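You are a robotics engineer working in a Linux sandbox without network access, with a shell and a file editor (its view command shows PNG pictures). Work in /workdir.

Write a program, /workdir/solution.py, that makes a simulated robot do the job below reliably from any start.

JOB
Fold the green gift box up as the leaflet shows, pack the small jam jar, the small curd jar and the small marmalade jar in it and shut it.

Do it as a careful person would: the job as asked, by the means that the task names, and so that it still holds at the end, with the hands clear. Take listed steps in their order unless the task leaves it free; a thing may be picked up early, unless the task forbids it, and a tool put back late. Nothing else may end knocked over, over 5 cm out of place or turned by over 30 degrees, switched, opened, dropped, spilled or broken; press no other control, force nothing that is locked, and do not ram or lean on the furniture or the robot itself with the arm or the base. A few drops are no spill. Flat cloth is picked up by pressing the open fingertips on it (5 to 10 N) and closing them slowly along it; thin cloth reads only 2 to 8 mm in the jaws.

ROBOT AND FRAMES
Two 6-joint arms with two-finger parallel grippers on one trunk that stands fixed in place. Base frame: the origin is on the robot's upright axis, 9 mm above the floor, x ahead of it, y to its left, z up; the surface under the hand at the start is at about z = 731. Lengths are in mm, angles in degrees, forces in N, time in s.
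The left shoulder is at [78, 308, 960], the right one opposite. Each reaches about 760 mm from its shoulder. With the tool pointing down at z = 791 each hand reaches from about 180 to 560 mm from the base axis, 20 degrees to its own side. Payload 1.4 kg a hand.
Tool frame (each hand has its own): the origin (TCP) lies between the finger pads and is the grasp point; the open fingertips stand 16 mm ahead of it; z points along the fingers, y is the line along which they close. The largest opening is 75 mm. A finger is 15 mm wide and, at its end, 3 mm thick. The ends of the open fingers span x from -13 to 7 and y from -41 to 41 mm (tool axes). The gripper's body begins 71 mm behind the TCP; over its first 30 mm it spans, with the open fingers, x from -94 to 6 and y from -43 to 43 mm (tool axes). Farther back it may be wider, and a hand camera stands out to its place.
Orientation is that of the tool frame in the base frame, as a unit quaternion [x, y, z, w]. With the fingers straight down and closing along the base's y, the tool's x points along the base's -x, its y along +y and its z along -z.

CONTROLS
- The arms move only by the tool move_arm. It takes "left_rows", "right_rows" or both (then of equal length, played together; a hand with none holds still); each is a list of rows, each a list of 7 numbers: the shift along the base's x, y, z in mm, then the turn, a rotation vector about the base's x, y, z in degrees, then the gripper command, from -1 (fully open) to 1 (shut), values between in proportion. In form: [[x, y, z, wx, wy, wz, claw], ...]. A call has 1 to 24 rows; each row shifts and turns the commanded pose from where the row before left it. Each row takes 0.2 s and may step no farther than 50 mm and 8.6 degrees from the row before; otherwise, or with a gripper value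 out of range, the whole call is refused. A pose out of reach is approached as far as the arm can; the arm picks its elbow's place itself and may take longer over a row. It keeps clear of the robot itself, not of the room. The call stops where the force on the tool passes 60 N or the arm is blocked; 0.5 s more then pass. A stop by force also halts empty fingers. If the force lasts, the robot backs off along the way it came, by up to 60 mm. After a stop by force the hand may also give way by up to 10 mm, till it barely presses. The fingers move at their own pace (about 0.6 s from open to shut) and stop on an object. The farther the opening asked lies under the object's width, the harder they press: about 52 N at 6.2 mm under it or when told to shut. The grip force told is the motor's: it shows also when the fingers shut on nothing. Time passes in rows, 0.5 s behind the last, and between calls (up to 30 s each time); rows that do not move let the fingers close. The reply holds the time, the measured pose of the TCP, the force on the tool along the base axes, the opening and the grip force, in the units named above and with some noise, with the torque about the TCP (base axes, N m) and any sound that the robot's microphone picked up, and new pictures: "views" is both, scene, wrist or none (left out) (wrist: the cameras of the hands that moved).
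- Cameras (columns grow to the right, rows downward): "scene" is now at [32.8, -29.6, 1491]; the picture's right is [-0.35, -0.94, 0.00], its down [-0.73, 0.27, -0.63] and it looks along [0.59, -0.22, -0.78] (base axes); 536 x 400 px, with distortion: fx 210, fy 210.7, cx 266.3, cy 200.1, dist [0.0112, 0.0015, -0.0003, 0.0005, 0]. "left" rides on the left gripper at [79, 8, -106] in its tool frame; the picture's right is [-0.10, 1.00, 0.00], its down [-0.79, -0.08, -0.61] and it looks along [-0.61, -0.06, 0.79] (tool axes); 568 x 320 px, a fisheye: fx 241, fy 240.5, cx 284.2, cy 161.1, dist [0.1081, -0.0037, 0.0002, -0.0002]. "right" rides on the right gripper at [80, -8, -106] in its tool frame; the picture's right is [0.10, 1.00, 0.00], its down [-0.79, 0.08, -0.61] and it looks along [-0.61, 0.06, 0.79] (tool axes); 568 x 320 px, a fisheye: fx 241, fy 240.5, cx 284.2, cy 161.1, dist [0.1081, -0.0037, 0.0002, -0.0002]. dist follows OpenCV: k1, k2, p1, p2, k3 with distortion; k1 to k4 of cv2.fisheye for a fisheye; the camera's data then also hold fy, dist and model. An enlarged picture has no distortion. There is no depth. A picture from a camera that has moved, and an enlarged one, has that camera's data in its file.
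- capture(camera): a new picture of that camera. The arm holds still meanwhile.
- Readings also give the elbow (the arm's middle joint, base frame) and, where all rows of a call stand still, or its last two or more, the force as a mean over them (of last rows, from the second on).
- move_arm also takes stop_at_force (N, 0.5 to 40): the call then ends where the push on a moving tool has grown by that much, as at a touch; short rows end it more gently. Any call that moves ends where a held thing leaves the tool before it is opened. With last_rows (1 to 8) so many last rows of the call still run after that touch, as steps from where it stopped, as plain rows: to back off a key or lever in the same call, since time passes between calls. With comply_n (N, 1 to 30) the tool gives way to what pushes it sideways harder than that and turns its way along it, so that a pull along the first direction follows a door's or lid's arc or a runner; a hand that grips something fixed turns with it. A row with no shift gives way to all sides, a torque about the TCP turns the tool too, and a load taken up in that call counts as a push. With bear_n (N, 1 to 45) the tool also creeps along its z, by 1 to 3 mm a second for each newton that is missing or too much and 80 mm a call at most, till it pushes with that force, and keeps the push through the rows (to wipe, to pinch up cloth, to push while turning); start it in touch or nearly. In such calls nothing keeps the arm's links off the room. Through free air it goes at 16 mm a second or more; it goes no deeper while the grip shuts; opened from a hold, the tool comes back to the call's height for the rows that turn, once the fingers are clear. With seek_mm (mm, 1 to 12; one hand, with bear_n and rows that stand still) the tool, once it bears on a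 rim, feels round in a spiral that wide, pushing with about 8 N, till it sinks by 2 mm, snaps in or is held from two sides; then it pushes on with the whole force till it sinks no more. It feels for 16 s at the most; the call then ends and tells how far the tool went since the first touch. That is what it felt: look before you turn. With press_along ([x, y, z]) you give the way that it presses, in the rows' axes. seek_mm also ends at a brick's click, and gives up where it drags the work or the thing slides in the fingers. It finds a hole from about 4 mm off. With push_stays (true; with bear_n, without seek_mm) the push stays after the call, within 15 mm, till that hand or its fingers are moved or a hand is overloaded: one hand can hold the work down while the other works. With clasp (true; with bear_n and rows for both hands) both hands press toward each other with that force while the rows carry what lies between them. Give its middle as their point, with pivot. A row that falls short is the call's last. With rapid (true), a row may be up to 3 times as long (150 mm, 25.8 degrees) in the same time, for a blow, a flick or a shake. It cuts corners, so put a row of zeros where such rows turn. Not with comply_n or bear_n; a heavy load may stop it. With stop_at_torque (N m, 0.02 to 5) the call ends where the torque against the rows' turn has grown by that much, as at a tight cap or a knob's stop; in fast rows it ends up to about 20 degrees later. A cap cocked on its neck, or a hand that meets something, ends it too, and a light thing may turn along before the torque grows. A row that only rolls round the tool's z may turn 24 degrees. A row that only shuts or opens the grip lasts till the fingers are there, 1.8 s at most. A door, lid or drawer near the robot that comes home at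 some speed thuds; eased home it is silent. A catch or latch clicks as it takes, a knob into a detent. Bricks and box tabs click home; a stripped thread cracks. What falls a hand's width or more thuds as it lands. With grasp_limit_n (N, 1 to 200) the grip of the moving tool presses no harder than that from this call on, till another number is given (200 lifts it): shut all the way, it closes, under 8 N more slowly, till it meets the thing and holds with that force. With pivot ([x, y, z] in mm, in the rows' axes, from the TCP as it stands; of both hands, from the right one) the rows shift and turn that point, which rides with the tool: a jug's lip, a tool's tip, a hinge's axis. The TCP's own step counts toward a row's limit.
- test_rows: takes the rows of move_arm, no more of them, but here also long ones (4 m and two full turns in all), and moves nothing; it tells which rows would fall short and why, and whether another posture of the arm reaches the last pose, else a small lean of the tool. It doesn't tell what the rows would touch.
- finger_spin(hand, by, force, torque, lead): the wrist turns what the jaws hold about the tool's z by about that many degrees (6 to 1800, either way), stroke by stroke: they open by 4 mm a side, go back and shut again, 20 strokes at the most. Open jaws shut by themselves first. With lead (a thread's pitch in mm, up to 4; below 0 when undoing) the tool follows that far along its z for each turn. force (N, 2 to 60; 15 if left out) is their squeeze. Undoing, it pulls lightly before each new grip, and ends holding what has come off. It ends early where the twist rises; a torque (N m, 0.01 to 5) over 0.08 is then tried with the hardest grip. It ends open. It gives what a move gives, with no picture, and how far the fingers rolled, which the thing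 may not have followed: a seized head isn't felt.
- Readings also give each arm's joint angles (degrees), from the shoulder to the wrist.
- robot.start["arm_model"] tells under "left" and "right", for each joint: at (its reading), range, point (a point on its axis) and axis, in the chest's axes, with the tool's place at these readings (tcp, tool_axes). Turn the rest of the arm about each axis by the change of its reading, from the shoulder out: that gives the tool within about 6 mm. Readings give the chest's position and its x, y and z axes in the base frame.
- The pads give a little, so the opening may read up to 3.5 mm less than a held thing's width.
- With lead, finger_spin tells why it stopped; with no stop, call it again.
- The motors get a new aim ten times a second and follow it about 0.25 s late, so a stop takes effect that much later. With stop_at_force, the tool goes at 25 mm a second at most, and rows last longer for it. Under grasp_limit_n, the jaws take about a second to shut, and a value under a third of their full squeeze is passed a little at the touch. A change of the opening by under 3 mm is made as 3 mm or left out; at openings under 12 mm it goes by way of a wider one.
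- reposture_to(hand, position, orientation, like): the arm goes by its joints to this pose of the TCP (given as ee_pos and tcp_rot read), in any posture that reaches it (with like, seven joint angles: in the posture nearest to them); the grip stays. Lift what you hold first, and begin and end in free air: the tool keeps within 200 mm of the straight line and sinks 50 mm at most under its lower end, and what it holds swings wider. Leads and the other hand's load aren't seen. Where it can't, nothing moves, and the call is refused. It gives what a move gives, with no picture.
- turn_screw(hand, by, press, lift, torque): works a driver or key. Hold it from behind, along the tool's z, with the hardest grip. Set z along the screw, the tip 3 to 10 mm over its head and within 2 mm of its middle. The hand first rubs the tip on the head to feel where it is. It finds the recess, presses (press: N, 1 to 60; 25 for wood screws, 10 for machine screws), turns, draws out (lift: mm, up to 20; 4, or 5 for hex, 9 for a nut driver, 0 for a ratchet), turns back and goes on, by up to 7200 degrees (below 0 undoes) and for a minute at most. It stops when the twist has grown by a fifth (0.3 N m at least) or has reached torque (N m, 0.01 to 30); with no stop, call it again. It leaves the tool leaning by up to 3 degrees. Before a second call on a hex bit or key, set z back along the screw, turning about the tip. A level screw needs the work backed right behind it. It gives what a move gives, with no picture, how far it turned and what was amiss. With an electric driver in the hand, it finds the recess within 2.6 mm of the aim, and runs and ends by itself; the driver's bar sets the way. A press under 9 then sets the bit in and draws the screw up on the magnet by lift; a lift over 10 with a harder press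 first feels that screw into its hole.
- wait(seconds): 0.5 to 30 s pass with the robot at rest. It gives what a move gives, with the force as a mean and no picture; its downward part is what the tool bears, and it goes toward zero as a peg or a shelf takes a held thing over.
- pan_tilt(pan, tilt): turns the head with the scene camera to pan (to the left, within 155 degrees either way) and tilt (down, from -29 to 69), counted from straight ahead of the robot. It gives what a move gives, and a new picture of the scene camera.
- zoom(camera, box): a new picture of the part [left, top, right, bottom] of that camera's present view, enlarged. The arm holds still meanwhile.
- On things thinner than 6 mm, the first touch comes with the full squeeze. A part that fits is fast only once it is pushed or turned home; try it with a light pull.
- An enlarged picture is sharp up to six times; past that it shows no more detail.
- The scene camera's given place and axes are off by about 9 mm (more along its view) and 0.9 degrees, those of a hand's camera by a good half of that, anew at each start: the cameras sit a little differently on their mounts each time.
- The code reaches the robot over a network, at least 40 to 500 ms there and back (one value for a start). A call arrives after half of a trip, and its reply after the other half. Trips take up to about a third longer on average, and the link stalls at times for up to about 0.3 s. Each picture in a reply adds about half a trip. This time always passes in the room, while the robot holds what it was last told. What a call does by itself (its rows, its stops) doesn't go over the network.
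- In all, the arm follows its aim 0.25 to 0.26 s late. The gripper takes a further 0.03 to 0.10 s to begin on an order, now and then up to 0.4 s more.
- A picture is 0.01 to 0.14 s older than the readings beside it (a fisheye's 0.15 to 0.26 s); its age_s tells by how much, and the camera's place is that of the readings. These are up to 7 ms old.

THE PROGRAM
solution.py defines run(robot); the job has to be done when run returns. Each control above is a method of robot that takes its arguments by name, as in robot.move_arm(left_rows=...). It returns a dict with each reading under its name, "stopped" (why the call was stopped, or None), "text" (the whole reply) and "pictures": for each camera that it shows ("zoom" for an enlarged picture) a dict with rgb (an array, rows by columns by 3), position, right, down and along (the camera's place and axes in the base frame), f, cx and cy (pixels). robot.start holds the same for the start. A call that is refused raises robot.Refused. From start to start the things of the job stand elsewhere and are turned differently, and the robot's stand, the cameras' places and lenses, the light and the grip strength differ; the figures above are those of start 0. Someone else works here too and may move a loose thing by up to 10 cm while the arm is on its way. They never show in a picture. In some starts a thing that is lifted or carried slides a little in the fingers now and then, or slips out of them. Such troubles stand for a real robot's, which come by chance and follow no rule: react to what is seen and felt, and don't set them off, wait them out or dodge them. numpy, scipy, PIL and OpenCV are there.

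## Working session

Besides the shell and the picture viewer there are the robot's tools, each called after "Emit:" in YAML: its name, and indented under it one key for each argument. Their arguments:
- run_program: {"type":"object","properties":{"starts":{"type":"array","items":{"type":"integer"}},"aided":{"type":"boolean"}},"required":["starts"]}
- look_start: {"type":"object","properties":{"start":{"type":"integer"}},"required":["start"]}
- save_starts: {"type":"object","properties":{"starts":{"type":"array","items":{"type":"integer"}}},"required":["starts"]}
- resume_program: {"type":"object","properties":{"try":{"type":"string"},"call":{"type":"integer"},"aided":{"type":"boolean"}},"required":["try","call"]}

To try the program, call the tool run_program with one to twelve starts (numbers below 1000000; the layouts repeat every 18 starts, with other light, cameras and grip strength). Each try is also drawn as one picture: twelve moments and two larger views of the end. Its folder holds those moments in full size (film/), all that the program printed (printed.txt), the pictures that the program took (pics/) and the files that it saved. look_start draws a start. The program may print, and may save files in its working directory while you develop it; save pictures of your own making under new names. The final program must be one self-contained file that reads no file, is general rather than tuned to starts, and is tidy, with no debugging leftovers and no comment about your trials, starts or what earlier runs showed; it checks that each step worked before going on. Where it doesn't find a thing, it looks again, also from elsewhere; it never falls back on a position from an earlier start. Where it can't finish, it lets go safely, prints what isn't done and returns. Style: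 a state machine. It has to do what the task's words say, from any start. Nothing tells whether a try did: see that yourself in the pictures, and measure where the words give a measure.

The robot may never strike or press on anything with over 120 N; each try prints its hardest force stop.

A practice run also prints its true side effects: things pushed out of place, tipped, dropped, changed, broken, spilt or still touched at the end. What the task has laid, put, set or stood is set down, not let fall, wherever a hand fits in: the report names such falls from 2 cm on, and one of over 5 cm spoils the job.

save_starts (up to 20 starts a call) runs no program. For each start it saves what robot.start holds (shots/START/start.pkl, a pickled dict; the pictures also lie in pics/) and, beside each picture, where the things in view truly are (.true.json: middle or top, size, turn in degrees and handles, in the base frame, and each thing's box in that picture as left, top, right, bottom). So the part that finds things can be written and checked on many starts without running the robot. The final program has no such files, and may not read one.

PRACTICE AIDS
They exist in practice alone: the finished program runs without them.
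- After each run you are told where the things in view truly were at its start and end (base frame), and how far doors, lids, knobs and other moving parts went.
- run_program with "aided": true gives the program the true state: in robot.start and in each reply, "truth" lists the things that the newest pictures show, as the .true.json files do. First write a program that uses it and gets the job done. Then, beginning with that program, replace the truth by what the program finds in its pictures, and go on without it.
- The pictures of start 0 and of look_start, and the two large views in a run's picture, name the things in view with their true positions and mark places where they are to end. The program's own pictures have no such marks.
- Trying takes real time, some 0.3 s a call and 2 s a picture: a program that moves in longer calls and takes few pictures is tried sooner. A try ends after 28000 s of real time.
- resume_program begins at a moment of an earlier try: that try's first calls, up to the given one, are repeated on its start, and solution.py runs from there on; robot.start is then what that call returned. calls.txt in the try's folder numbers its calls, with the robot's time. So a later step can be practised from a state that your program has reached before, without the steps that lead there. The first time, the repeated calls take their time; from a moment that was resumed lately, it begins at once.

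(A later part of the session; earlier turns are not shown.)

Emit:
run_program:
  starts: [0,3,4,6,7,11,12,13,14,15,16,17]
  aided: true

```text
start 0: the program ran to its end; ended at 168 s after 107 calls; force stops 0; side effects: none; picture: runs/110_start0/film.png
truly, at the start (base frame, mm): green gift box middle [461.0, -156.0, 733.0], turned -66.0 degrees; small jam jar middle [639.0, 136.0, 751.0], turned -176.0 degrees; green gift box inside top [465.0, -155.0, 734.0], turned -66.0 degrees; small curd jar middle [380.0, 135.0, 751.0], turned -108.0 degrees; small marmalade jar middle [583.0, -428.0, 751.0], turned -117.0 degrees; green gift box front wall middle [385.0, -190.0, 733.0], turned to 0.0 degrees (shut 90.0, open 0.0); green gift box right front ear middle [432.0, -292.0, 733.0], turned to -0.0 degrees (shut 90.0, open 0.0); green gift box left front ear middle [341.0, -87.0, 733.0], turned to -0.0 degrees (shut 90.0, open 0.0); green gift box right outer wall middle [512.0, -271.0, 733.0], turned to -0.0 degrees (shut 90.0, open 0.0); green gift box right wall top middle [526.0, -303.0, 733.0], turned to -0.0 degrees (shut 90.0, open 0.0); green gift box left outer wall middle [410.0, -42.0, 733.0], turned to -0.0 degrees (shut 90.0, open 0.0); green gift box right inner wall middle [540.0, -334.0, 733.0], turned to -0.0 degrees (shut 90.0, open 0.0); green gift box left wall top middle [396.0, -10.0, 733.0], turned to -0.0 degrees (shut 90.0, open 0.0); green gift box back wall middle [537.0, -123.0, 733.0], turned to -0.0 degrees (shut 90.0, open 0.0); green gift box right back ear middle [581.0, -226.0, 733.0], turned to 0.0 degrees (shut 90.0, open 0.0); green gift box left inner wall middle [382.0, 21.0, 733.0], turned to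 -0.0 degrees (shut 90.0, open 0.0)
truly, at the end (base frame, mm): green gift box middle [349.0, -11.0, 733.0], turned -158.0 degrees; small jam jar middle [653.0, 282.0, 751.0], turned -162.0 degrees; green gift box inside top [351.0, -14.0, 734.0], turned -158.0 degrees; small curd jar middle [411.0, 420.0, 751.0], turned -61.0 degrees; small marmalade jar middle [583.0, -428.0, 751.0], turned -117.0 degrees; green gift box right lid wing middle [312.0, -202.0, 733.0], turned to 0.0 degrees (shut 90.0, open 0.0); green gift box tuck flap middle [438.0, -236.0, 733.0], turned to 0.0 degrees (shut 90.0, open 0.0); green gift box right back ear middle [275.0, -128.0, 733.0], turned to 0.0 degrees (shut 90.0, open 0.0); green gift box lid middle [410.0, -164.0, 733.0], turned to 0.0 degrees (shut 90.0, open 0.0)
truly, parts that move: green gift box front wall turns from 90 (shut) to 0 (open) degrees: 0 at the start, 0 to 0 on the way, 0 at the end; green gift box right front ear turns from 90 (shut) to 0 (open) degrees: -0 at the start, -0 to -0 on the way, 0 at the end; green gift box left front ear turns from 90 (shut) to 0 (open) degrees: -0 at the start, -0 to 0.3 on the way, 0.3 at the end; green gift box right outer wall turns from 90 (shut) to 0 (open) degrees: -0 at the start, -0.6 to -0 on the way, -0.6 at the end; green gift box right wall top turns from 90 (shut) to 0 (open) degrees: -0 at the start, -0 to -0 on the way, 0 at the end; green gift box left outer wall turns from 90 (shut) to 0 (open) degrees: -0 at the start, -0.1 to 0.1 on the way, -0 at the end; green gift box right inner wall turns from 90 (shut) to 0 (open) degrees: -0 at the start, -0 to -0 on the way, 0 at the end; green gift box left wall top turns from 90 (shut) to 0 (open) degrees: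 -0 at the start, -0 to 0.2 on the way, 0.2 at the end
Trying to slide the blank within reach: the blank doesn't slide to its place.
Trying to slide the blank within reach: the blank doesn't slide to its place.
Trying to slide the blank within reach: the blank doesn't slide to its place.

start 3: the program ran to its end; ended at 1140 s after 536 calls; force stops 0; side effects: none; picture: runs/110_start3/film.png
truly, at the start (base frame, mm): green gift box middle [482.0, 21.0, 738.0], turned -122.0 degrees; small jam jar middle [439.0, 211.0, 757.0], turned -19.0 degrees; green gift box inside top [485.0, 19.0, 740.0], turned -122.0 degrees; small curd jar middle [486.0, 298.0, 757.0], turned 15.0 degrees; small marmalade jar middle [463.0, -326.0, 757.0], turned -56.0 degrees; green gift box left front ear middle [472.0, 160.0, 738.0], turned to -0.0 degrees (shut 90.0, open 0.0); green gift box front wall middle [412.0, 65.0, 738.0], turned to 0.0 degrees (shut 90.0, open 0.0); green gift box right front ear middle [353.0, -31.0, 738.0], turned to -0.0 degrees (shut 90.0, open 0.0); green gift box right inner wall middle [379.0, -143.0, 738.0], turned to -0.0 degrees (shut 90.0, open 0.0); green gift box right wall top middle [397.0, -115.0, 738.0], turned to -0.0 degrees (shut 90.0, open 0.0); green gift box right outer wall middle [416.0, -85.0, 738.0], turned to -0.0 degrees (shut 90.0, open 0.0); green gift box left outer wall middle [548.0, 127.0, 738.0], turned to -0.0 degrees (shut 90.0, open 0.0); green gift box left wall top middle [566.0, 157.0, 738.0], turned to -0.0 degrees (shut 90.0, open 0.0); green gift box left inner wall middle [584.0, 186.0, 738.0], turned to -0.0 degrees (shut 90.0, open 0.0); green gift box right back ear middle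 [492.0, -117.0, 738.0], turned to 0.0 degrees (shut 90.0, open 0.0); green gift box left back ear middle [610.0, 74.0, 738.0], turned to 0.0 degrees (shut 90.0, open 0.0)
truly, at the end (base frame, mm): green gift box middle [425.0, 7.0, 738.0], turned -87.0 degrees; green gift box left wall top middle [421.0, 98.0, 801.0], turned to 94.2 degrees (shut 90.0, open 0.0); green gift box left front ear middle [392.0, 96.0, 768.0], turned to 89.4 degrees (shut 90.0, open 0.0); green gift box left outer wall middle [421.0, 101.0, 770.0], turned to 89.6 degrees (shut 90.0, open 0.0); green gift box right wall top middle [430.0, -83.0, 801.0], turned to 93.9 degrees (shut 90.0, open 0.0); green gift box right front ear middle [401.0, -84.0, 768.0], turned to 89.4 degrees (shut 90.0, open 0.0); green gift box left inner wall middle [421.0, 94.0, 770.0], turned to 85.2 degrees (shut 90.0, open 0.0); green gift box left lid wing middle [423.0, 90.0, 776.0], turned to 89.0 degrees (shut 90.0, open 0.0)
truly, parts that move: green gift box left front ear turns from 90 (shut) to 0 (open) degrees: -0 at the start, -68.5 to 171.3 on the way, 89.4 at the end; green gift box front wall turns from 90 (shut) to 0 (open) degrees: 0 at the start, 0 to 159.4 on the way, 89.3 at the end; green gift box right front ear turns from 90 (shut) to 0 (open) degrees: -0 at the start, -68.5 to 172 on the way, 89.4 at the end; green gift box right inner wall turns from 90 (shut) to 0 (open) degrees: -0 at the start, -0 to 111.3 on the way, 85.4 at the end; green gift box right wall top turns from 90 (shut) to 0 (open) degrees: -0 at the start, -0 to 99.2 on the way, 93.9 at the end; green gift box right outer wall turns from 90 (shut) to 0 (open) degrees: -0 at the start, -0.2 to 90.4 on the way,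 89.6 at the end; green gift box left outer wall turns from 90 (shut) to 0 (open) degrees: -0 at the start, -0 to 90.3 on the way, 89.6 at the end; green gift box left wall top turns from 90 (shut) to 0 (open) degrees: -0 at the start, -0 to 97.7 on the way, 94.2 at the end
Trying to pack the jars: the right hand holds no jar.

start 4: the program ran to its end; ended at 1005 s after 540 calls; force stops 0; side effects: none; picture: runs/110_start4/film.png
truly, at the start (base frame, mm): green gift box middle [460.0, -85.0, 741.0], turned -88.0 degrees; small jam jar middle [441.0, 240.0, 760.0], turned -112.0 degrees; green gift box inside top [464.0, -85.0, 743.0], turned -88.0 degrees; small curd jar middle [686.0, 21.0, 760.0], turned 138.0 degrees; small marmalade jar middle [667.0, -355.0, 760.0], turned 85.0 degrees; green gift box left front ear middle [376.0, 25.0, 741.0], turned to -0.0 degrees (shut 90.0, open 0.0); green gift box left inner wall middle [455.0, 109.0, 741.0], turned to -0.0 degrees (shut 90.0, open 0.0); green gift box left wall top middle [456.0, 75.0, 741.0], turned to -0.0 degrees (shut 90.0, open 0.0); green gift box left outer wall middle [457.0, 40.0, 741.0], turned to 0.0 degrees (shut 90.0, open 0.0); green gift box right front ear middle [382.0, -200.0, 741.0], turned to -0.0 degrees (shut 90.0, open 0.0); green gift box front wall middle [378.0, -87.0, 741.0], turned to 0.0 degrees (shut 90.0, open 0.0); green gift box right outer wall middle [464.0, -210.0, 741.0], turned to 0.0 degrees (shut 90.0, open 0.0); green gift box right wall top middle [465.0, -245.0, 741.0], turned to -0.0 degrees (shut 90.0, open 0.0); green gift box left back ear middle [539.0, 30.0, 741.0], turned to 0.0 degrees (shut 90.0, open 0.0); green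 gift box right inner wall middle [466.0, -279.0, 741.0], turned to -0.0 degrees (shut 90.0, open 0.0); green gift box right back ear middle [545.0, -195.0, 741.0], turned to 0.0 degrees (shut 90.0, open 0.0)
truly, at the end (base frame, mm): green gift box middle [433.0, 1.0, 741.0], turned -92.0 degrees; green gift box right wall top middle [429.0, -89.0, 804.0], turned to 93.3 degrees (shut 90.0, open 0.0); green gift box right front ear middle [400.0, -88.0, 772.0], turned to 89.4 degrees (shut 90.0, open 0.0); green gift box left wall top middle [436.0, 91.0, 804.0], turned to 93.6 degrees (shut 90.0, open 0.0); green gift box left front ear middle [407.0, 92.0, 772.0], turned to 89.4 degrees (shut 90.0, open 0.0); green gift box right outer wall middle [429.0, -92.0, 773.0], turned to 89.6 degrees (shut 90.0, open 0.0)
truly, parts that move: green gift box left front ear turns from 90 (shut) to 0 (open) degrees: -0 at the start, -67.7 to 172 on the way, 89.4 at the end; green gift box left inner wall turns from 90 (shut) to 0 (open) degrees: -0 at the start, -0 to 110 on the way, 85.7 at the end; green gift box left wall top turns from 90 (shut) to 0 (open) degrees: -0 at the start, -0 to 93.7 on the way, 93.6 at the end; green gift box left outer wall turns from 90 (shut) to 0 (open) degrees: 0 at the start, 0 to 90.4 on the way, 89.6 at the end; green gift box right front ear turns from 90 (shut) to 0 (open) degrees: -0 at the start, -67.7 to 172 on the way, 89.4 at the end; green gift box front wall turns from 90 (shut) to 0 (open) degrees: 0 at the start, -0.1 to 159.2 on the way, 89.3 at the end; green gift box right outer wall turns from 90 (shut) to 0 (open) degrees: 0 at the start, 0 to 90.3 on the way, 89.6 at the end; green gift box right wall top turns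 from 90 (shut) to 0 (open) degrees: -0 at the start, -0.1 to 98.2 on the way, 93.3 at the end
Trying to tuck the flap in: the lid panel stands at 80 degrees.

start 6: the program ran to its end; ended at 980 s after 503 calls; force stops 0; side effects: none; picture: runs/110_start6/film.png
truly, at the start (base frame, mm): green gift box middle [460.0, -132.0, 741.0], turned -88.0 degrees; small jam jar middle [658.0, 65.0, 760.0], turned -49.0 degrees; green gift box inside top [464.0, -132.0, 743.0], turned -88.0 degrees; small curd jar middle [429.0, 149.0, 760.0], turned -6.0 degrees; small marmalade jar middle [346.0, -348.0, 760.0], turned -61.0 degrees; green gift box left inner wall middle [452.0, 61.0, 741.0], turned to -0.0 degrees (shut 90.0, open 0.0); green gift box left front ear middle [374.0, -23.0, 741.0], turned to -0.0 degrees (shut 90.0, open 0.0); green gift box right front ear middle [382.0, -248.0, 741.0], turned to -0.0 degrees (shut 90.0, open 0.0); green gift box left wall top middle [453.0, 27.0, 741.0], turned to -0.0 degrees (shut 90.0, open 0.0); green gift box left outer wall middle [455.0, -8.0, 741.0], turned to -0.0 degrees (shut 90.0, open 0.0); green gift box right outer wall middle [464.0, -257.0, 741.0], turned to -0.0 degrees (shut 90.0, open 0.0); green gift box right wall top middle [466.0, -292.0, 741.0], turned to -0.0 degrees (shut 90.0, open 0.0); green gift box front wall middle [377.0, -136.0, 741.0], turned to 0.0 degrees (shut 90.0, open 0.0); green gift box right inner wall middle [467.0, -326.0, 741.0], turned to -0.0 degrees (shut 90.0, open 0.0); green gift box right back ear middle [545.0, -242.0, 741.0], turned to 0.0 degrees (shut 90.0, open 0.0); green gift box left back ear middle [537.0, -17.0, 741.0],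 turned to 0.0 degrees (shut 90.0, open 0.0)
truly, at the end (base frame, mm): green gift box middle [410.0, 9.0, 741.0], turned -107.0 degrees; small jam jar middle [418.0, 53.0, 763.0], turned -134.0 degrees; green gift box inside top [414.0, 7.0, 743.0], turned -107.0 degrees; small curd jar middle [416.0, 6.0, 763.0], turned -94.0 degrees; small marmalade jar middle [388.0, -36.0, 763.0], turned 13.0 degrees; green gift box right lid wing middle [389.0, -69.0, 830.0], turned to 94.5 degrees (shut 90.0, open 0.0); green gift box tuck flap middle [376.0, 19.0, 877.0], turned to 66.5 degrees (shut 90.0, open 0.0); green gift box right wall top middle [383.0, -77.0, 804.0], turned to 93.4 degrees (shut 90.0, open 0.0); green gift box lid middle [430.0, 2.0, 844.0], turned to 37.2 degrees (shut 90.0, open 0.0); green gift box right outer wall middle [382.0, -81.0, 773.0], turned to 89.6 degrees (shut 90.0, open 0.0); green gift box right inner wall middle [384.0, -74.0, 773.0], turned to 85.9 degrees (shut 90.0, open 0.0); green gift box front wall middle [361.0, 24.0, 772.0], turned to 90.2 degrees (shut 90.0, open 0.0); green gift box back wall middle [459.0, -7.0, 773.0], turned to 89.9 degrees (shut 90.0, open 0.0); green gift box left lid wing middle [438.0, 87.0, 830.0], turned to 87.3 degrees (shut 90.0, open 0.0); green gift box left wall top middle [437.0, 95.0, 804.0], turned to 94.3 degrees (shut 90.0, open 0.0); green gift box left inner wall middle [436.0, 91.0, 773.0], turned to 85.0 degrees (shut 90.0, open 0.0)
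truly, parts that move: green gift box left inner wall turns from 90 (shut) to 0 (open) degrees: -0 at the start, -0 to 105.6 on the way, 85 at the end; green gift box left front ear turns from 90 (shut) to 0 (open) degrees: -0 at the start, -73.7 to 171.9 on the way, 89.5 at the end; green gift box right front ear turns from 90 (shut) to 0 (open) degrees: -0 at the start, -73.7 to 172 on the way, 89.5 at the end; green gift box left wall top turns from 90 (shut) to 0 (open) degrees: -0 at the start, -0 to 97.7 on the way, 94.3 at the end; green gift box left outer wall turns from 90 (shut) to 0 (open) degrees: -0 at the start, -0 to 90.2 on the way, 89.6 at the end; green gift box right outer wall turns from 90 (shut) to 0 (open) degrees: -0 at the start, -0.1 to 90.3 on the way, 89.6 at the end; green gift box right wall top turns from 90 (shut) to 0 (open) degrees: -0 at the start, -0 to 98.4 on the way, 93.4 at the end; green gift box front wall turns from 90 (shut) to 0 (open) degrees: 0 at the start, 0 to 160.5 on the way, 90.2 at the end
Trying to lower the lid with its wings inside: the left hand didn't land on the box.
Trying to lower the lid with its wings inside: the box doesn't look as it should.
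Trying to lower the lid with its wings inside: the box doesn't look as it should.

start 7: the program ran to its end; ended at 116 s after 93 calls; force stops 0; side effects: none; picture: runs/110_start7/film.png
truly, at the start (base frame, mm): green gift box middle [508.0, 75.0, 745.0], turned 138.0 degrees; small jam jar middle [387.0, 382.0, 764.0], turned -139.0 degrees; green gift box inside top [505.0, 72.0, 747.0], turned 138.0 degrees; small curd jar middle [610.0, 376.0, 764.0], turned -162.0 degrees; small marmalade jar middle [662.0, -124.0, 764.0], turned -164.0 degrees; green gift box tuck flap middle [347.0, -106.0, 745.0], turned to -0.0 degrees (shut 90.0, open 0.0); green gift box left lid wing middle [477.0, -117.0, 745.0], turned to 0.0 degrees (shut 90.0, open 0.0); green gift box lid middle [398.0, -48.0, 745.0], turned to -0.0 degrees (shut 90.0, open 0.0); green gift box right inner wall middle [363.0, 204.0, 745.0], turned to -0.0 degrees (shut 90.0, open 0.0)
truly, at the end (base frame, mm): green gift box middle [416.0, 15.0, 745.0], turned 166.0 degrees; small jam jar middle [387.0, 382.0, 764.0], turned -139.0 degrees; green gift box inside top [415.0, 11.0, 747.0], turned 166.0 degrees; small curd jar middle [610.0, 376.0, 764.0], turned -162.0 degrees; small marmalade jar middle [641.0, -303.0, 764.0], turned 180.0 degrees; green gift box tuck flap middle [358.0, -221.0, 745.0], turned to 0.0 degrees (shut 90.0, open 0.0); green gift box right lid wing middle [275.0, -120.0, 745.0], turned to -0.1 degrees (shut 90.0, open 0.0); green gift box right front ear middle [326.0, 121.0, 745.0], turned to 0.2 degrees (shut 90.0, open 0.0); green gift box lid middle [377.0, -145.0, 745.0], turned to -0.0 degrees (shut 90.0, open 0.0)
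truly, parts that move: green gift box tuck flap turns from 90 (shut) to 0 (open) degrees: -0 at the start, -0.1 to -0 on the way, 0 at the end; green gift box left lid wing turns from 90 (shut) to 0 (open) degrees: 0 at the start, -0.1 to 0 on the way, 0 at the end; green gift box lid turns from 90 (shut) to 0 (open) degrees: -0 at the start, -0 to 0.3 on the way, -0 at the end; green gift box right inner wall turns from 90 (shut) to 0 (open) degrees: -0 at the start, -0 to -0 on the way, 0 at the end; green gift box right wall top turns from 90 (shut) to 0 (open) degrees: -0 at the start, -0 to -0 on the way, 0 at the end; green gift box right front ear turns from 90 (shut) to 0 (open) degrees: -0 at the start, -0 to 0.2 on the way, 0.2 at the end; green gift box right outer wall turns from 90 (shut) to 0 (open) degrees: -0 at the start, -0.2 to 0.2 on the way, -0.2 at the end; green gift box right back ear turns from 90 (shut) to 0 (open) degrees: 0 at the start, 0 to 0 on the way, -0 at the end
Trying to slide the blank within reach: the blank doesn't slide to its place.
Trying to slide the blank within reach: the blank doesn't slide to its place.
Trying to slide the blank within reach: the blank doesn't slide to its place.

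start 11: the program ran to its end; ended at 149 s after 92 calls; force stops 0; side effects: none; picture: runs/110_start11/film.png
truly, at the start (base frame, mm): green gift box middle [405.0, 220.0, 733.0], turned 92.0 degrees; small jam jar middle [177.0, 507.0, 751.0], turned -39.0 degrees; green gift box inside top [401.0, 220.0, 734.0], turned 92.0 degrees; small curd jar middle [273.0, 519.0, 751.0], turned 24.0 degrees; small marmalade jar middle [306.0, 60.0, 751.0], turned -60.0 degrees; green gift box left lid wing middle [244.0, 110.0, 733.0], turned to 0.0 degrees (shut 90.0, open 0.0); green gift box left back ear middle [327.0, 105.0, 733.0], turned to 0.0 degrees (shut 90.0, open 0.0); green gift box left inner wall middle [411.0, 26.0, 733.0], turned to -0.0 degrees (shut 90.0, open 0.0); green gift box left wall top middle [410.0, 60.0, 733.0], turned to -0.0 degrees (shut 90.0, open 0.0); green gift box left outer wall middle [409.0, 95.0, 733.0], turned to -0.0 degrees (shut 90.0, open 0.0); green gift box right lid wing middle [238.0, 320.0, 733.0], turned to 0.0 degrees (shut 90.0, open 0.0); green gift box right back ear middle [321.0, 330.0, 733.0], turned to 0.0 degrees (shut 90.0, open 0.0); green gift box lid middle [241.0, 215.0, 733.0], turned to -0.0 degrees (shut 90.0, open 0.0); green gift box back wall middle [322.0, 218.0, 733.0], turned to -0.0 degrees (shut 90.0, open 0.0); green gift box tuck flap middle [163.0, 213.0, 733.0], turned to -0.0 degrees (shut 90.0, open 0.0); green gift box right outer wall middle [402.0, 345.0, 733.0], turned to -0.0 degrees (shut 90.0, open 0.0)
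truly, at the end (base frame, mm): green gift box middle [338.0, 130.0, 733.0], turned 124.0 degrees; small jam jar middle [177.0, 507.0, 751.0], turned -39.0 degrees; green gift box inside top [335.0, 128.0, 734.0], turned 124.0 degrees; small marmalade jar middle [387.0, 505.0, 751.0], turned 19.0 degrees; green gift box left inner wall middle [446.0, -31.0, 733.0], turned to -0.0 degrees (shut 90.0, open 0.0); green gift box back wall middle [269.0, 84.0, 733.0], turned to 0.0 degrees (shut 90.0, open 0.0); green gift box left outer wall middle [408.0, 26.0, 733.0], turned to 0.0 degrees (shut 90.0, open 0.0); green gift box front wall middle [407.0, 176.0, 733.0], turned to 0.0 degrees (shut 90.0, open 0.0); green gift box left back ear middle [333.0, -9.0, 733.0], turned to 0.0 degrees (shut 90.0, open 0.0); green gift box left front ear middle [469.0, 82.0, 733.0], turned to 0.1 degrees (shut 90.0, open 0.0); green gift box left wall top middle [427.0, -3.0, 733.0], turned to -0.0 degrees (shut 90.0, open 0.0); green gift box right outer wall middle [269.0, 234.0, 733.0], turned to 0.0 degrees (shut 90.0, open 0.0); green gift box lid middle [202.0, 39.0, 733.0], turned to -0.0 degrees (shut 90.0, open 0.0); green gift box right back ear middle [208.0, 179.0, 733.0], turned to 0.0 degrees (shut 90.0, open 0.0); green gift box right front ear middle [344.0, 269.0, 733.0], turned to 0.0 degrees (shut 90.0, open 0.0); green gift box left lid wing middle [260.0, -48.0, 733.0], turned to 0.0 degrees (shut 90.0, open 0.0)
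truly, parts that move: green gift box left lid wing turns from 90 (shut) to 0 (open) degrees: 0 at the start, 0 to 0 on the way, 0 at the end; green gift box left back ear turns from 90 (shut) to 0 (open) degrees: 0 at the start, 0 to 0 on the way, 0 at the end; green gift box left inner wall turns from 90 (shut) to 0 (open) degrees: -0 at the start, -0 to -0 on the way, -0 at the end; green gift box left wall top turns from 90 (shut) to 0 (open) degrees: -0 at the start, -0 to 0.1 on the way, -0 at the end; green gift box left outer wall turns from 90 (shut) to 0 (open) degrees: -0 at the start, -0 to -0 on the way, 0 at the end; green gift box right lid wing turns from 90 (shut) to 0 (open) degrees: 0 at the start, 0 to 0.1 on the way, 0.1 at the end; green gift box right back ear turns from 90 (shut) to 0 (open) degrees: 0 at the start, 0 to 0 on the way, 0 at the end; green gift box lid turns from 90 (shut) to 0 (open) degrees: -0 at the start, -0 to -0 on the way, -0 at the end
Trying to stand the jars aside: a jar isn't in view.
Trying to slide the blank within reach: the box doesn't look as it should.
Trying to slide the blank within reach: the box doesn't look as it should.

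start 12: the program ran to its end; ended at 644 s after 331 calls; force stops 0; side effects: none; picture: runs/110_start12/film.png
truly, at the start (base frame, mm): green gift box middle [408.0, 139.0, 745.0], turned -102.0 degrees; small jam jar middle [386.0, 398.0, 763.0], turned 126.0 degrees; green gift box inside top [412.0, 138.0, 746.0], turned -102.0 degrees; small curd jar middle [572.0, 314.0, 763.0], turned 104.0 degrees; small marmalade jar middle [629.0, -123.0, 763.0], turned 110.0 degrees; green gift box right front ear middle [304.0, 46.0, 745.0], turned to -0.0 degrees (shut 90.0, open 0.0); green gift box right inner wall middle [367.0, -51.0, 745.0], turned to -0.0 degrees (shut 90.0, open 0.0); green gift box right wall top middle [374.0, -18.0, 745.0], turned to -0.0 degrees (shut 90.0, open 0.0); green gift box right outer wall middle [381.0, 16.0, 745.0], turned to -0.0 degrees (shut 90.0, open 0.0); green gift box left front ear middle [352.0, 266.0, 745.0], turned to -0.0 degrees (shut 90.0, open 0.0); green gift box right back ear middle [464.0, 11.0, 745.0], turned to 0.0 degrees (shut 90.0, open 0.0); green gift box front wall middle [327.0, 156.0, 745.0], turned to 0.0 degrees (shut 90.0, open 0.0); green gift box left outer wall middle [434.0, 261.0, 745.0], turned to -0.0 degrees (shut 90.0, open 0.0); green gift box left wall top middle [441.0, 295.0, 745.0], turned to -0.0 degrees (shut 90.0, open 0.0); green gift box left inner wall middle [448.0, 328.0, 745.0], turned to -0.0 degrees (shut 90.0, open 0.0); green gift box back wall middle [489.0, 121.0, 745.0], turned to -0.0 degrees (shut 90.0, open 0.0)
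truly, at the end (base frame, mm): green gift box middle [444.0, 52.0, 745.0], turned -118.0 degrees; small jam jar middle [386.0, 398.0, 763.0], turned 126.0 degrees; green gift box inside top [447.0, 50.0, 746.0], turned -118.0 degrees; small curd jar middle [598.0, 335.0, 763.0], turned 107.0 degrees; small marmalade jar middle [644.0, -264.0, 763.0], turned 96.0 degrees; green gift box right front ear middle [374.0, -14.0, 776.0], turned to 89.7 degrees (shut 90.0, open 0.0); green gift box right inner wall middle [362.0, -103.0, 804.0], turned to 1.1 degrees (shut 90.0, open 0.0); green gift box right wall top middle [374.0, -79.0, 783.0], turned to 1.1 degrees (shut 90.0, open 0.0); green gift box right back ear middle [431.0, -45.0, 778.0], turned to 86.5 degrees (shut 90.0, open 0.0); green gift box right lid wing middle [481.0, -88.0, 841.0], turned to 0.1 degrees (shut 90.0, open 0.0); green gift box right outer wall middle [388.0, -54.0, 763.0], turned to 35.1 degrees (shut 90.0, open 0.0); green gift box front wall middle [397.0, 77.0, 776.0], turned to 86.6 degrees (shut 90.0, open 0.0); green gift box lid middle [531.0, 5.0, 841.0], turned to -35.9 degrees (shut 90.0, open 0.0); green gift box back wall middle [494.0, 25.0, 776.0], turned to 79.7 degrees (shut 90.0, open 0.0); green gift box tuck flap middle [573.0, -18.0, 901.0], turned to 20.0 degrees (shut 90.0, open 0.0); green gift box left inner wall middle [495.0, 148.0, 817.0], turned to 38.1 degrees (shut 90.0, open 0.0)
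truly, parts that move: green gift box right front ear turns from 90 (shut) to 0 (open) degrees: -0 at the start, -77.7 to 172 on the way, 89.7 at the end; green gift box right inner wall turns from 90 (shut) to 0 (open) degrees: -0 at the start, -0 to 6.2 on the way, 1.1 at the end; green gift box right wall top turns from 90 (shut) to 0 (open) degrees: -0 at the start, -0 to 7 on the way, 1.1 at the end; green gift box right outer wall turns from 90 (shut) to 0 (open) degrees: -0 at the start, -0.1 to 81.7 on the way, 35.1 at the end; green gift box left front ear turns from 90 (shut) to 0 (open) degrees: -0 at the start, -77.7 to 171.9 on the way, 89.2 at the end; green gift box right back ear turns from 90 (shut) to 0 (open) degrees: 0 at the start, -71 to 168.1 on the way, 86.5 at the end; green gift box front wall turns from 90 (shut) to 0 (open) degrees: 0 at the start, 0 to 161.2 on the way, 86.6 at the end; green gift box left outer wall turns from 90 (shut) to 0 (open) degrees: -0 at the start, -0 to 89.1 on the way, 49.3 at the end
Trying to roll the left side wall in: the box doesn't look as it should.
Trying to roll the left side wall in: the box doesn't look as it should.
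Trying to roll the left side wall in: the left hand can't reach its place.

start 13: the program ran to its end; ended at 700 s after 365 calls; force stops 0; side effects: none; picture: runs/110_start13/film.png
truly, at the start (base frame, mm): green gift box middle [363.0, 27.0, 743.0], turned -177.0 degrees; small jam jar middle [570.0, 295.0, 762.0], turned 24.0 degrees; green gift box inside top [363.0, 23.0, 745.0], turned -177.0 degrees; small curd jar middle [475.0, 206.0, 762.0], turned -15.0 degrees; small marmalade jar middle [351.0, -322.0, 762.0], turned -1.0 degrees; green gift box right lid wing middle [266.0, -142.0, 743.0], turned to 0.0 degrees (shut 90.0, open 0.0); green gift box right back ear middle [254.0, -60.0, 743.0], turned to 0.0 degrees (shut 90.0, open 0.0); green gift box lid middle [371.0, -137.0, 743.0], turned to -0.0 degrees (shut 90.0, open 0.0); green gift box back wall middle [367.0, -56.0, 743.0], turned to -0.0 degrees (shut 90.0, open 0.0); green gift box right outer wall middle [238.0, 21.0, 743.0], turned to -0.0 degrees (shut 90.0, open 0.0); green gift box right wall top middle [203.0, 20.0, 743.0], turned to -0.0 degrees (shut 90.0, open 0.0); green gift box right inner wall middle [169.0, 18.0, 743.0], turned to -0.0 degrees (shut 90.0, open 0.0); green gift box tuck flap middle [374.0, -215.0, 743.0], turned to -0.0 degrees (shut 90.0, open 0.0); green gift box right front ear middle [247.0, 103.0, 743.0], turned to -0.0 degrees (shut 90.0, open 0.0); green gift box left lid wing middle [476.0, -132.0, 743.0], turned to 0.0 degrees (shut 90.0, open 0.0); green gift box left back ear middle [479.0, -49.0, 743.0], turned to 0.0 degrees (shut 90.0, open 0.0)
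truly, at the end (base frame, mm): green gift box middle [405.0, -5.0, 743.0], turned -92.0 degrees; small jam jar middle [570.0, 295.0, 762.0], turned 24.0 degrees; green gift box inside top [409.0, -5.0, 745.0], turned -92.0 degrees; small curd jar middle [514.0, 401.0, 762.0], turned 11.0 degrees; small marmalade jar middle [335.0, -421.0, 762.0], turned -21.0 degrees; green gift box right lid wing middle [491.0, -113.0, 844.0], turned to 0.1 degrees (shut 90.0, open 0.0); green gift box right front ear middle [369.0, -94.0, 776.0], turned to 88.9 degrees (shut 90.0, open 0.0); green gift box right back ear middle [434.0, -97.0, 775.0], turned to 88.1 degrees (shut 90.0, open 0.0); green gift box right inner wall middle [399.0, -180.0, 802.0], turned to 1.2 degrees (shut 90.0, open 0.0); green gift box right wall top middle [400.0, -153.0, 781.0], turned to 1.2 degrees (shut 90.0, open 0.0); green gift box right outer wall middle [401.0, -124.0, 761.0], turned to 35.0 degrees (shut 90.0, open 0.0); green gift box lid middle [495.0, -8.0, 844.0], turned to -33.6 degrees (shut 90.0, open 0.0); green gift box left inner wall middle [408.0, 99.0, 810.0], turned to 71.4 degrees (shut 90.0, open 0.0); green gift box front wall middle [350.0, -3.0, 774.0], turned to 83.5 degrees (shut 90.0, open 0.0); green gift box back wall middle [460.0, -7.0, 775.0], turned to 83.9 degrees (shut 90.0, open 0.0); green gift box left lid wing middle [498.0, 97.0, 844.0], turned to 0.0 degrees (shut 90.0, open 0.0)
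truly, parts that move: green gift box right lid wing turns from 90 (shut) to 0 (open) degrees: 0 at the start, 0 to 0.1 on the way, 0.1 at the end; green gift box right back ear turns from 90 (shut) to 0 (open) degrees: 0 at the start, -60.9 to 171.9 on the way, 88.1 at the end; green gift box lid turns from 90 (shut) to 0 (open) degrees: -0 at the start, -67.1 to 11 on the way, -33.6 at the end; green gift box back wall turns from 90 (shut) to 0 (open) degrees: -0 at the start, -0 to 156.7 on the way, 83.9 at the end; green gift box right outer wall turns from 90 (shut) to 0 (open) degrees: -0 at the start, -0 to 79.5 on the way, 35 at the end; green gift box right wall top turns from 90 (shut) to 0 (open) degrees: -0 at the start, -0 to 7.1 on the way, 1.2 at the end; green gift box right inner wall turns from 90 (shut) to 0 (open) degrees: -0 at the start, -0 to 6.3 on the way, 1.2 at the end; green gift box tuck flap turns from 90 (shut) to 0 (open) degrees: -0 at the start, -0 to 41.4 on the way, 17.3 at the end
Trying to roll the left side wall in: the left outer panel stands at 51 degrees.
Trying to roll the left side wall in: the left outer panel stands at 50 degrees.
Trying to roll the left side wall in: the left outer panel stands at 50 degrees.

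start 14: the program ran to its end; ended at 333 s after 265 calls; force stops 0; side effects: none; picture: runs/110_start14/film.png
truly, at the start (base frame, mm): green gift box middle [444.0, 165.0, 741.0], turned -86.0 degrees; small jam jar middle [482.0, 490.0, 760.0], turned 6.0 degrees; green gift box inside top [448.0, 165.0, 743.0], turned -86.0 degrees; small curd jar middle [364.0, 499.0, 760.0], turned 153.0 degrees; small marmalade jar middle [537.0, -152.0, 760.0], turned 155.0 degrees; green gift box left front ear middle [355.0, 272.0, 741.0], turned to -0.0 degrees (shut 90.0, open 0.0); green gift box left inner wall middle [431.0, 358.0, 741.0], turned to -0.0 degrees (shut 90.0, open 0.0); green gift box left wall top middle [433.0, 324.0, 741.0], turned to -0.0 degrees (shut 90.0, open 0.0); green gift box left outer wall middle [435.0, 289.0, 741.0], turned to -0.0 degrees (shut 90.0, open 0.0); green gift box right front ear middle [370.0, 47.0, 741.0], turned to -0.0 degrees (shut 90.0, open 0.0); green gift box front wall middle [361.0, 159.0, 741.0], turned to 0.0 degrees (shut 90.0, open 0.0); green gift box left back ear middle [518.0, 282.0, 741.0], turned to 0.0 degrees (shut 90.0, open 0.0); green gift box right outer wall middle [452.0, 40.0, 741.0], turned to -0.0 degrees (shut 90.0, open 0.0); green gift box right wall top middle [454.0, 5.0, 741.0], turned to -0.0 degrees (shut 90.0, open 0.0); green gift box right inner wall middle [456.0, -29.0, 741.0], turned to -0.0 degrees (shut 90.0, open 0.0); green gift box back wall middle [527.0, 170.0, 741.0], turned to -0.0 degrees (shut 90.0, open 0.0)
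truly, at the end (base frame, mm): green gift box middle [406.0, 21.0, 741.0], turned -155.0 degrees; small jam jar middle [482.0, 490.0, 760.0], turned 6.0 degrees; green gift box inside top [408.0, 17.0, 743.0], turned -155.0 degrees; small curd jar middle [364.0, 499.0, 760.0], turned 153.0 degrees; small marmalade jar middle [653.0, -261.0, 760.0], turned 142.0 degrees; green gift box left front ear middle [475.0, 142.0, 741.0], turned to 0.6 degrees (shut 90.0, open 0.0); green gift box right lid wing middle [379.0, -172.0, 741.0], turned to 0.4 degrees (shut 90.0, open 0.0); green gift box left outer wall middle [520.0, 73.0, 741.0], turned to -0.0 degrees (shut 90.0, open 0.0); green gift box left wall top middle [552.0, 87.0, 741.0], turned to 0.1 degrees (shut 90.0, open 0.0); green gift box left inner wall middle [582.0, 102.0, 741.0], turned to -0.0 degrees (shut 90.0, open 0.0); green gift box tuck flap middle [507.0, -199.0, 741.0], turned to 0.0 degrees (shut 90.0, open 0.0); green gift box lid middle [475.0, -129.0, 741.0], turned to 0.0 degrees (shut 90.0, open 0.0); green gift box right back ear middle [338.0, -100.0, 741.0], turned to 0.7 degrees (shut 90.0, open 0.0); green gift box left back ear middle [543.0, -6.0, 741.0], turned to 0.2 degrees (shut 90.0, open 0.0); green gift box front wall middle [372.0, 96.0, 741.0], turned to 0.0 degrees (shut 90.0, open 0.0); green gift box back wall middle [441.0, -55.0, 741.0], turned to -0.0 degrees (shut 90.0, open 0.0)
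truly, parts that move: green gift box left front ear turns from 90 (shut) to 0 (open) degrees: -0 at the start, -0 to 0.6 on the way, 0.6 at the end; green gift box left inner wall turns from 90 (shut) to 0 (open) degrees: -0 at the start, -0 to -0 on the way, -0 at the end; green gift box left wall top turns from 90 (shut) to 0 (open) degrees: -0 at the start, -0 to 0.1 on the way, 0.1 at the end; green gift box left outer wall turns from 90 (shut) to 0 (open) degrees: -0 at the start, -0 to 0.1 on the way, -0 at the end; green gift box right front ear turns from 90 (shut) to 0 (open) degrees: -0 at the start, -0 to 0.5 on the way, 0.4 at the end; green gift box front wall turns from 90 (shut) to 0 (open) degrees: 0 at the start, 0 to 0 on the way, 0 at the end; green gift box left back ear turns from 90 (shut) to 0 (open) degrees: 0 at the start, 0 to 0.2 on the way, 0.2 at the end; green gift box right outer wall turns from 90 (shut) to 0 (open) degrees: -0 at the start, -0.2 to -0 on the way, -0.2 at the end
Trying to slide the blank within reach: the blank doesn't slide to its place.
Trying to slide the blank within reach: the blank doesn't slide to its place.
Trying to slide the blank within reach: the blank doesn't slide to its place.

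start 15: the program ran to its end; ended at 915 s after 460 calls; force stops 0; side effects: none; picture: runs/110_start15/film.png
truly, at the start (base frame, mm): green gift box middle [447.0, 20.0, 744.0], turned -137.0 degrees; small jam jar middle [277.0, 358.0, 763.0], turned 53.0 degrees; green gift box inside top [450.0, 17.0, 746.0], turned -137.0 degrees; small curd jar middle [466.0, 349.0, 763.0], turned 54.0 degrees; small marmalade jar middle [543.0, -266.0, 763.0], turned -79.0 degrees; green gift box front wall middle [391.0, 81.0, 744.0], turned to 0.0 degrees (shut 90.0, open 0.0); green gift box left front ear middle [474.0, 156.0, 744.0], turned to -0.0 degrees (shut 90.0, open 0.0); green gift box right front ear middle [309.0, 4.0, 744.0], turned to -0.0 degrees (shut 90.0, open 0.0); green gift box left outer wall middle [539.0, 105.0, 744.0], turned to -0.0 degrees (shut 90.0, open 0.0); green gift box left wall top middle [565.0, 129.0, 744.0], turned to -0.0 degrees (shut 90.0, open 0.0); green gift box left inner wall middle [589.0, 152.0, 744.0], turned to -0.0 degrees (shut 90.0, open 0.0); green gift box right outer wall middle [356.0, -65.0, 744.0], turned to -0.0 degrees (shut 90.0, open 0.0); green gift box right wall top middle [330.0, -88.0, 744.0], turned to -0.0 degrees (shut 90.0, open 0.0); green gift box back wall middle [504.0, -41.0, 744.0], turned to -0.0 degrees (shut 90.0, open 0.0); green gift box left back ear middle [585.0, 37.0, 744.0], turned to 0.0 degrees (shut 90.0, open 0.0); green gift box right inner wall middle [305.0, -111.0, 744.0], turned to -0.0 degrees (shut 90.0, open 0.0)
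truly, at the end (base frame, mm): green gift box middle [411.0, 7.0, 744.0], turned -89.0 degrees; green gift box left wall top middle [410.0, 97.0, 807.0], turned to 93.7 degrees (shut 90.0, open 0.0); green gift box left front ear middle [380.0, 96.0, 774.0], turned to 89.4 degrees (shut 90.0, open 0.0); green gift box right wall top middle [412.0, -84.0, 807.0], turned to 93.7 degrees (shut 90.0, open 0.0); green gift box right front ear middle [383.0, -84.0, 774.0], turned to 89.4 degrees (shut 90.0, open 0.0); green gift box left outer wall middle [410.0, 100.0, 776.0], turned to 89.6 degrees (shut 90.0, open 0.0); green gift box left inner wall middle [410.0, 93.0, 776.0], turned to 85.7 degrees (shut 90.0, open 0.0); green gift box right outer wall middle [412.0, -87.0, 776.0], turned to 89.6 degrees (shut 90.0, open 0.0); green gift box left lid wing middle [411.0, 89.0, 782.0], turned to 89.0 degrees (shut 90.0, open 0.0)
truly, parts that move: green gift box front wall turns from 90 (shut) to 0 (open) degrees: 0 at the start, -0.1 to 159.9 on the way, 89.3 at the end; green gift box left front ear turns from 90 (shut) to 0 (open) degrees: -0 at the start, -71.1 to 172 on the way, 89.4 at the end; green gift box right front ear turns from 90 (shut) to 0 (open) degrees: -0 at the start, -71.1 to 172 on the way, 89.4 at the end; green gift box left outer wall turns from 90 (shut) to 0 (open) degrees: -0 at the start, -0 to 90.4 on the way, 89.6 at the end; green gift box left wall top turns from 90 (shut) to 0 (open) degrees: -0 at the start, -0 to 93.9 on the way, 93.7 at the end; green gift box left inner wall turns from 90 (shut) to 0 (open) degrees: -0 at the start, -0 to 111.5 on the way, 85.7 at the end; green gift box right outer wall turns from 90 (shut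) to 0 (open) degrees: -0 at the start, -0.1 to 90.3 on the way, 89.6 at the end; green gift box right wall top turns from 90 (shut) to 0 (open) degrees: -0 at the start, -0 to 98.1 on the way, 93.7 at the end

start 16: the program ran to its end; ended at 988 s after 488 calls; force stops 0; side effects: none; picture: runs/110_start16/film.png
truly, at the start (base frame, mm): green gift box middle [303.0, -53.0, 736.0], turned -105.0 degrees; small jam jar middle [340.0, 307.0, 754.0], turned -43.0 degrees; green gift box inside top [307.0, -54.0, 737.0], turned -105.0 degrees; small curd jar middle [557.0, 137.0, 754.0], turned -152.0 degrees; small marmalade jar middle [489.0, -309.0, 754.0], turned 141.0 degrees; green gift box left inner wall middle [351.0, 134.0, 736.0], turned to -0.0 degrees (shut 90.0, open 0.0); green gift box left wall top middle [343.0, 102.0, 736.0], turned to -0.0 degrees (shut 90.0, open 0.0); green gift box left outer wall middle [334.0, 68.0, 736.0], turned to -0.0 degrees (shut 90.0, open 0.0); green gift box left front ear middle [252.0, 76.0, 736.0], turned to -0.0 degrees (shut 90.0, open 0.0); green gift box left back ear middle [410.0, 35.0, 736.0], turned to 0.0 degrees (shut 90.0, open 0.0); green gift box right outer wall middle [271.0, -174.0, 736.0], turned to -0.0 degrees (shut 90.0, open 0.0); green gift box right front ear middle [195.0, -142.0, 736.0], turned to -0.0 degrees (shut 90.0, open 0.0); green gift box front wall middle [223.0, -32.0, 736.0], turned to 0.0 degrees (shut 90.0, open 0.0); green gift box left lid wing middle [488.0, 7.0, 736.0], turned to 0.0 degrees (shut 90.0, open 0.0); green gift box right wall top middle [262.0, -208.0, 736.0], turned to -0.0 degrees (shut 90.0, open 0.0); green gift box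 right back ear middle [353.0, -183.0, 736.0], turned to 0.0 degrees (shut 90.0, open 0.0)
truly, at the end (base frame, mm): green gift box middle [397.0, -6.0, 736.0], turned -89.0 degrees; green gift box right wall top middle [399.0, -96.0, 799.0], turned to 93.8 degrees (shut 90.0, open 0.0); green gift box left wall top middle [395.0, 85.0, 799.0], turned to 94.1 degrees (shut 90.0, open 0.0); green gift box right front ear middle [370.0, -96.0, 766.0], turned to 89.4 degrees (shut 90.0, open 0.0); green gift box right outer wall middle [399.0, -99.0, 768.0], turned to 89.6 degrees (shut 90.0, open 0.0); green gift box left front ear middle [366.0, 84.0, 766.0], turned to 89.4 degrees (shut 90.0, open 0.0); green gift box right inner wall middle [399.0, -92.0, 768.0], turned to 85.5 degrees (shut 90.0, open 0.0); green gift box right lid wing middle [400.0, -88.0, 773.0], turned to 89.0 degrees (shut 90.0, open 0.0); green gift box left outer wall middle [395.0, 88.0, 768.0], turned to 89.6 degrees (shut 90.0, open 0.0); green gift box left inner wall middle [395.0, 81.0, 768.0], turned to 85.3 degrees (shut 90.0, open 0.0); green gift box left lid wing middle [397.0, 77.0, 774.0], turned to 89.0 degrees (shut 90.0, open 0.0)
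truly, parts that move: green gift box left inner wall turns from 90 (shut) to 0 (open) degrees: -0 at the start, -0 to 111 on the way, 85.3 at the end; green gift box left wall top turns from 90 (shut) to 0 (open) degrees: -0 at the start, -0 to 98.3 on the way, 94.1 at the end; green gift box left outer wall turns from 90 (shut) to 0 (open) degrees: -0 at the start, -0 to 90.4 on the way, 89.6 at the end; green gift box left front ear turns from 90 (shut) to 0 (open) degrees: -0 at the start, -75.2 to 171.7 on the way, 89.4 at the end; green gift box left back ear turns from 90 (shut) to 0 (open) degrees: 0 at the start, -51.9 to 152.2 on the way, 89.5 at the end; green gift box right outer wall turns from 90 (shut) to 0 (open) degrees: -0 at the start, -0.2 to 90.4 on the way, 89.6 at the end; green gift box right front ear turns from 90 (shut) to 0 (open) degrees: -0 at the start, -75.2 to 172 on the way, 89.4 at the end; green gift box front wall turns from 90 (shut) to 0 (open) degrees: 0 at the start, 0 to 160.7 on the way, 89.3 at the end
Trying to stand the jars aside: the jar has gone.

start 17: the program ran to its end; ended at 995 s after 493 calls; force stops 0; side effects: none; picture: runs/110_start17/film.png
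truly, at the start (base frame, mm): green gift box middle [503.0, -33.0, 739.0], turned 95.0 degrees; small jam jar middle [506.0, 272.0, 757.0], turned 116.0 degrees; green gift box inside top [499.0, -33.0, 740.0], turned 95.0 degrees; small curd jar middle [635.0, 263.0, 757.0], turned 106.0 degrees; small marmalade jar middle [413.0, -288.0, 757.0], turned 0.0 degrees; green gift box left lid wing middle [348.0, -151.0, 739.0], turned to 0.0 degrees (shut 90.0, open 0.0); green gift box left back ear middle [431.0, -151.0, 739.0], turned to 0.0 degrees (shut 90.0, open 0.0); green gift box lid middle [340.0, -46.0, 739.0], turned to -0.0 degrees (shut 90.0, open 0.0); green gift box back wall middle [421.0, -39.0, 739.0], turned to -0.0 degrees (shut 90.0, open 0.0); green gift box right lid wing middle [331.0, 59.0, 739.0], turned to 0.0 degrees (shut 90.0, open 0.0); green gift box left outer wall middle [513.0, -157.0, 739.0], turned to -0.0 degrees (shut 90.0, open 0.0); green gift box right inner wall middle [488.0, 160.0, 739.0], turned to -0.0 degrees (shut 90.0, open 0.0); green gift box right back ear middle [413.0, 73.0, 739.0], turned to 0.0 degrees (shut 90.0, open 0.0); green gift box tuck flap middle [262.0, -52.0, 739.0], turned to -0.0 degrees (shut 90.0, open 0.0); green gift box left wall top middle [516.0, -192.0, 739.0], turned to -0.0 degrees (shut 90.0, open 0.0); green gift box left inner wall middle [519.0, -226.0, 739.0], turned to -0.0 degrees (shut 90.0, open 0.0)
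truly, at the end (base frame, mm): green gift box middle [401.0, -16.0, 739.0], turned -89.0 degrees; green gift box right wall top middle [402.0, -106.0, 802.0], turned to 93.8 degrees (shut 90.0, open 0.0); green gift box right front ear middle [373.0, -107.0, 769.0], turned to 89.4 degrees (shut 90.0, open 0.0); green gift box right outer wall middle [402.0, -109.0, 771.0], turned to 89.6 degrees (shut 90.0, open 0.0); green gift box left wall top middle [399.0, 74.0, 802.0], turned to 93.8 degrees (shut 90.0, open 0.0); green gift box right inner wall middle [402.0, -102.0, 771.0], turned to 85.6 degrees (shut 90.0, open 0.0); green gift box right lid wing middle [404.0, -98.0, 777.0], turned to 89.6 degrees (shut 90.0, open 0.0); green gift box left front ear middle [370.0, 74.0, 769.0], turned to 89.4 degrees (shut 90.0, open 0.0); green gift box left outer wall middle [399.0, 78.0, 771.0], turned to 89.6 degrees (shut 90.0, open 0.0); green gift box left inner wall middle [399.0, 70.0, 771.0], turned to 85.6 degrees (shut 90.0, open 0.0); green gift box left lid wing middle [401.0, 66.0, 777.0], turned to 89.0 degrees (shut 90.0, open 0.0)
truly, parts that move: green gift box left lid wing turns from 90 (shut) to 0 (open) degrees: 0 at the start, -3.2 to 147.4 on the way, 89 at the end; green gift box left back ear turns from 90 (shut) to 0 (open) degrees: 0 at the start, -51.5 to 158.9 on the way, 89.5 at the end; green gift box lid turns from 90 (shut) to 0 (open) degrees: -0 at the start, -64.6 to 91.5 on the way, 91.5 at the end; green gift box back wall turns from 90 (shut) to 0 (open) degrees: -0 at the start, -0 to 152.3 on the way, 91.1 at the end; green gift box right lid wing turns from 90 (shut) to 0 (open) degrees: 0 at the start, 0 to 152.4 on the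 way, 89.6 at the end; green gift box left outer wall turns from 90 (shut) to 0 (open) degrees: -0 at the start, -0 to 90.4 on the way, 89.6 at the end; green gift box right inner wall turns from 90 (shut) to 0 (open) degrees: -0 at the start, -0 to 111.8 on the way, 85.6 at the end; green gift box right back ear turns from 90 (shut) to 0 (open) degrees: 0 at the start, -51.5 to 168.1 on the way, 89.5 at the end
```

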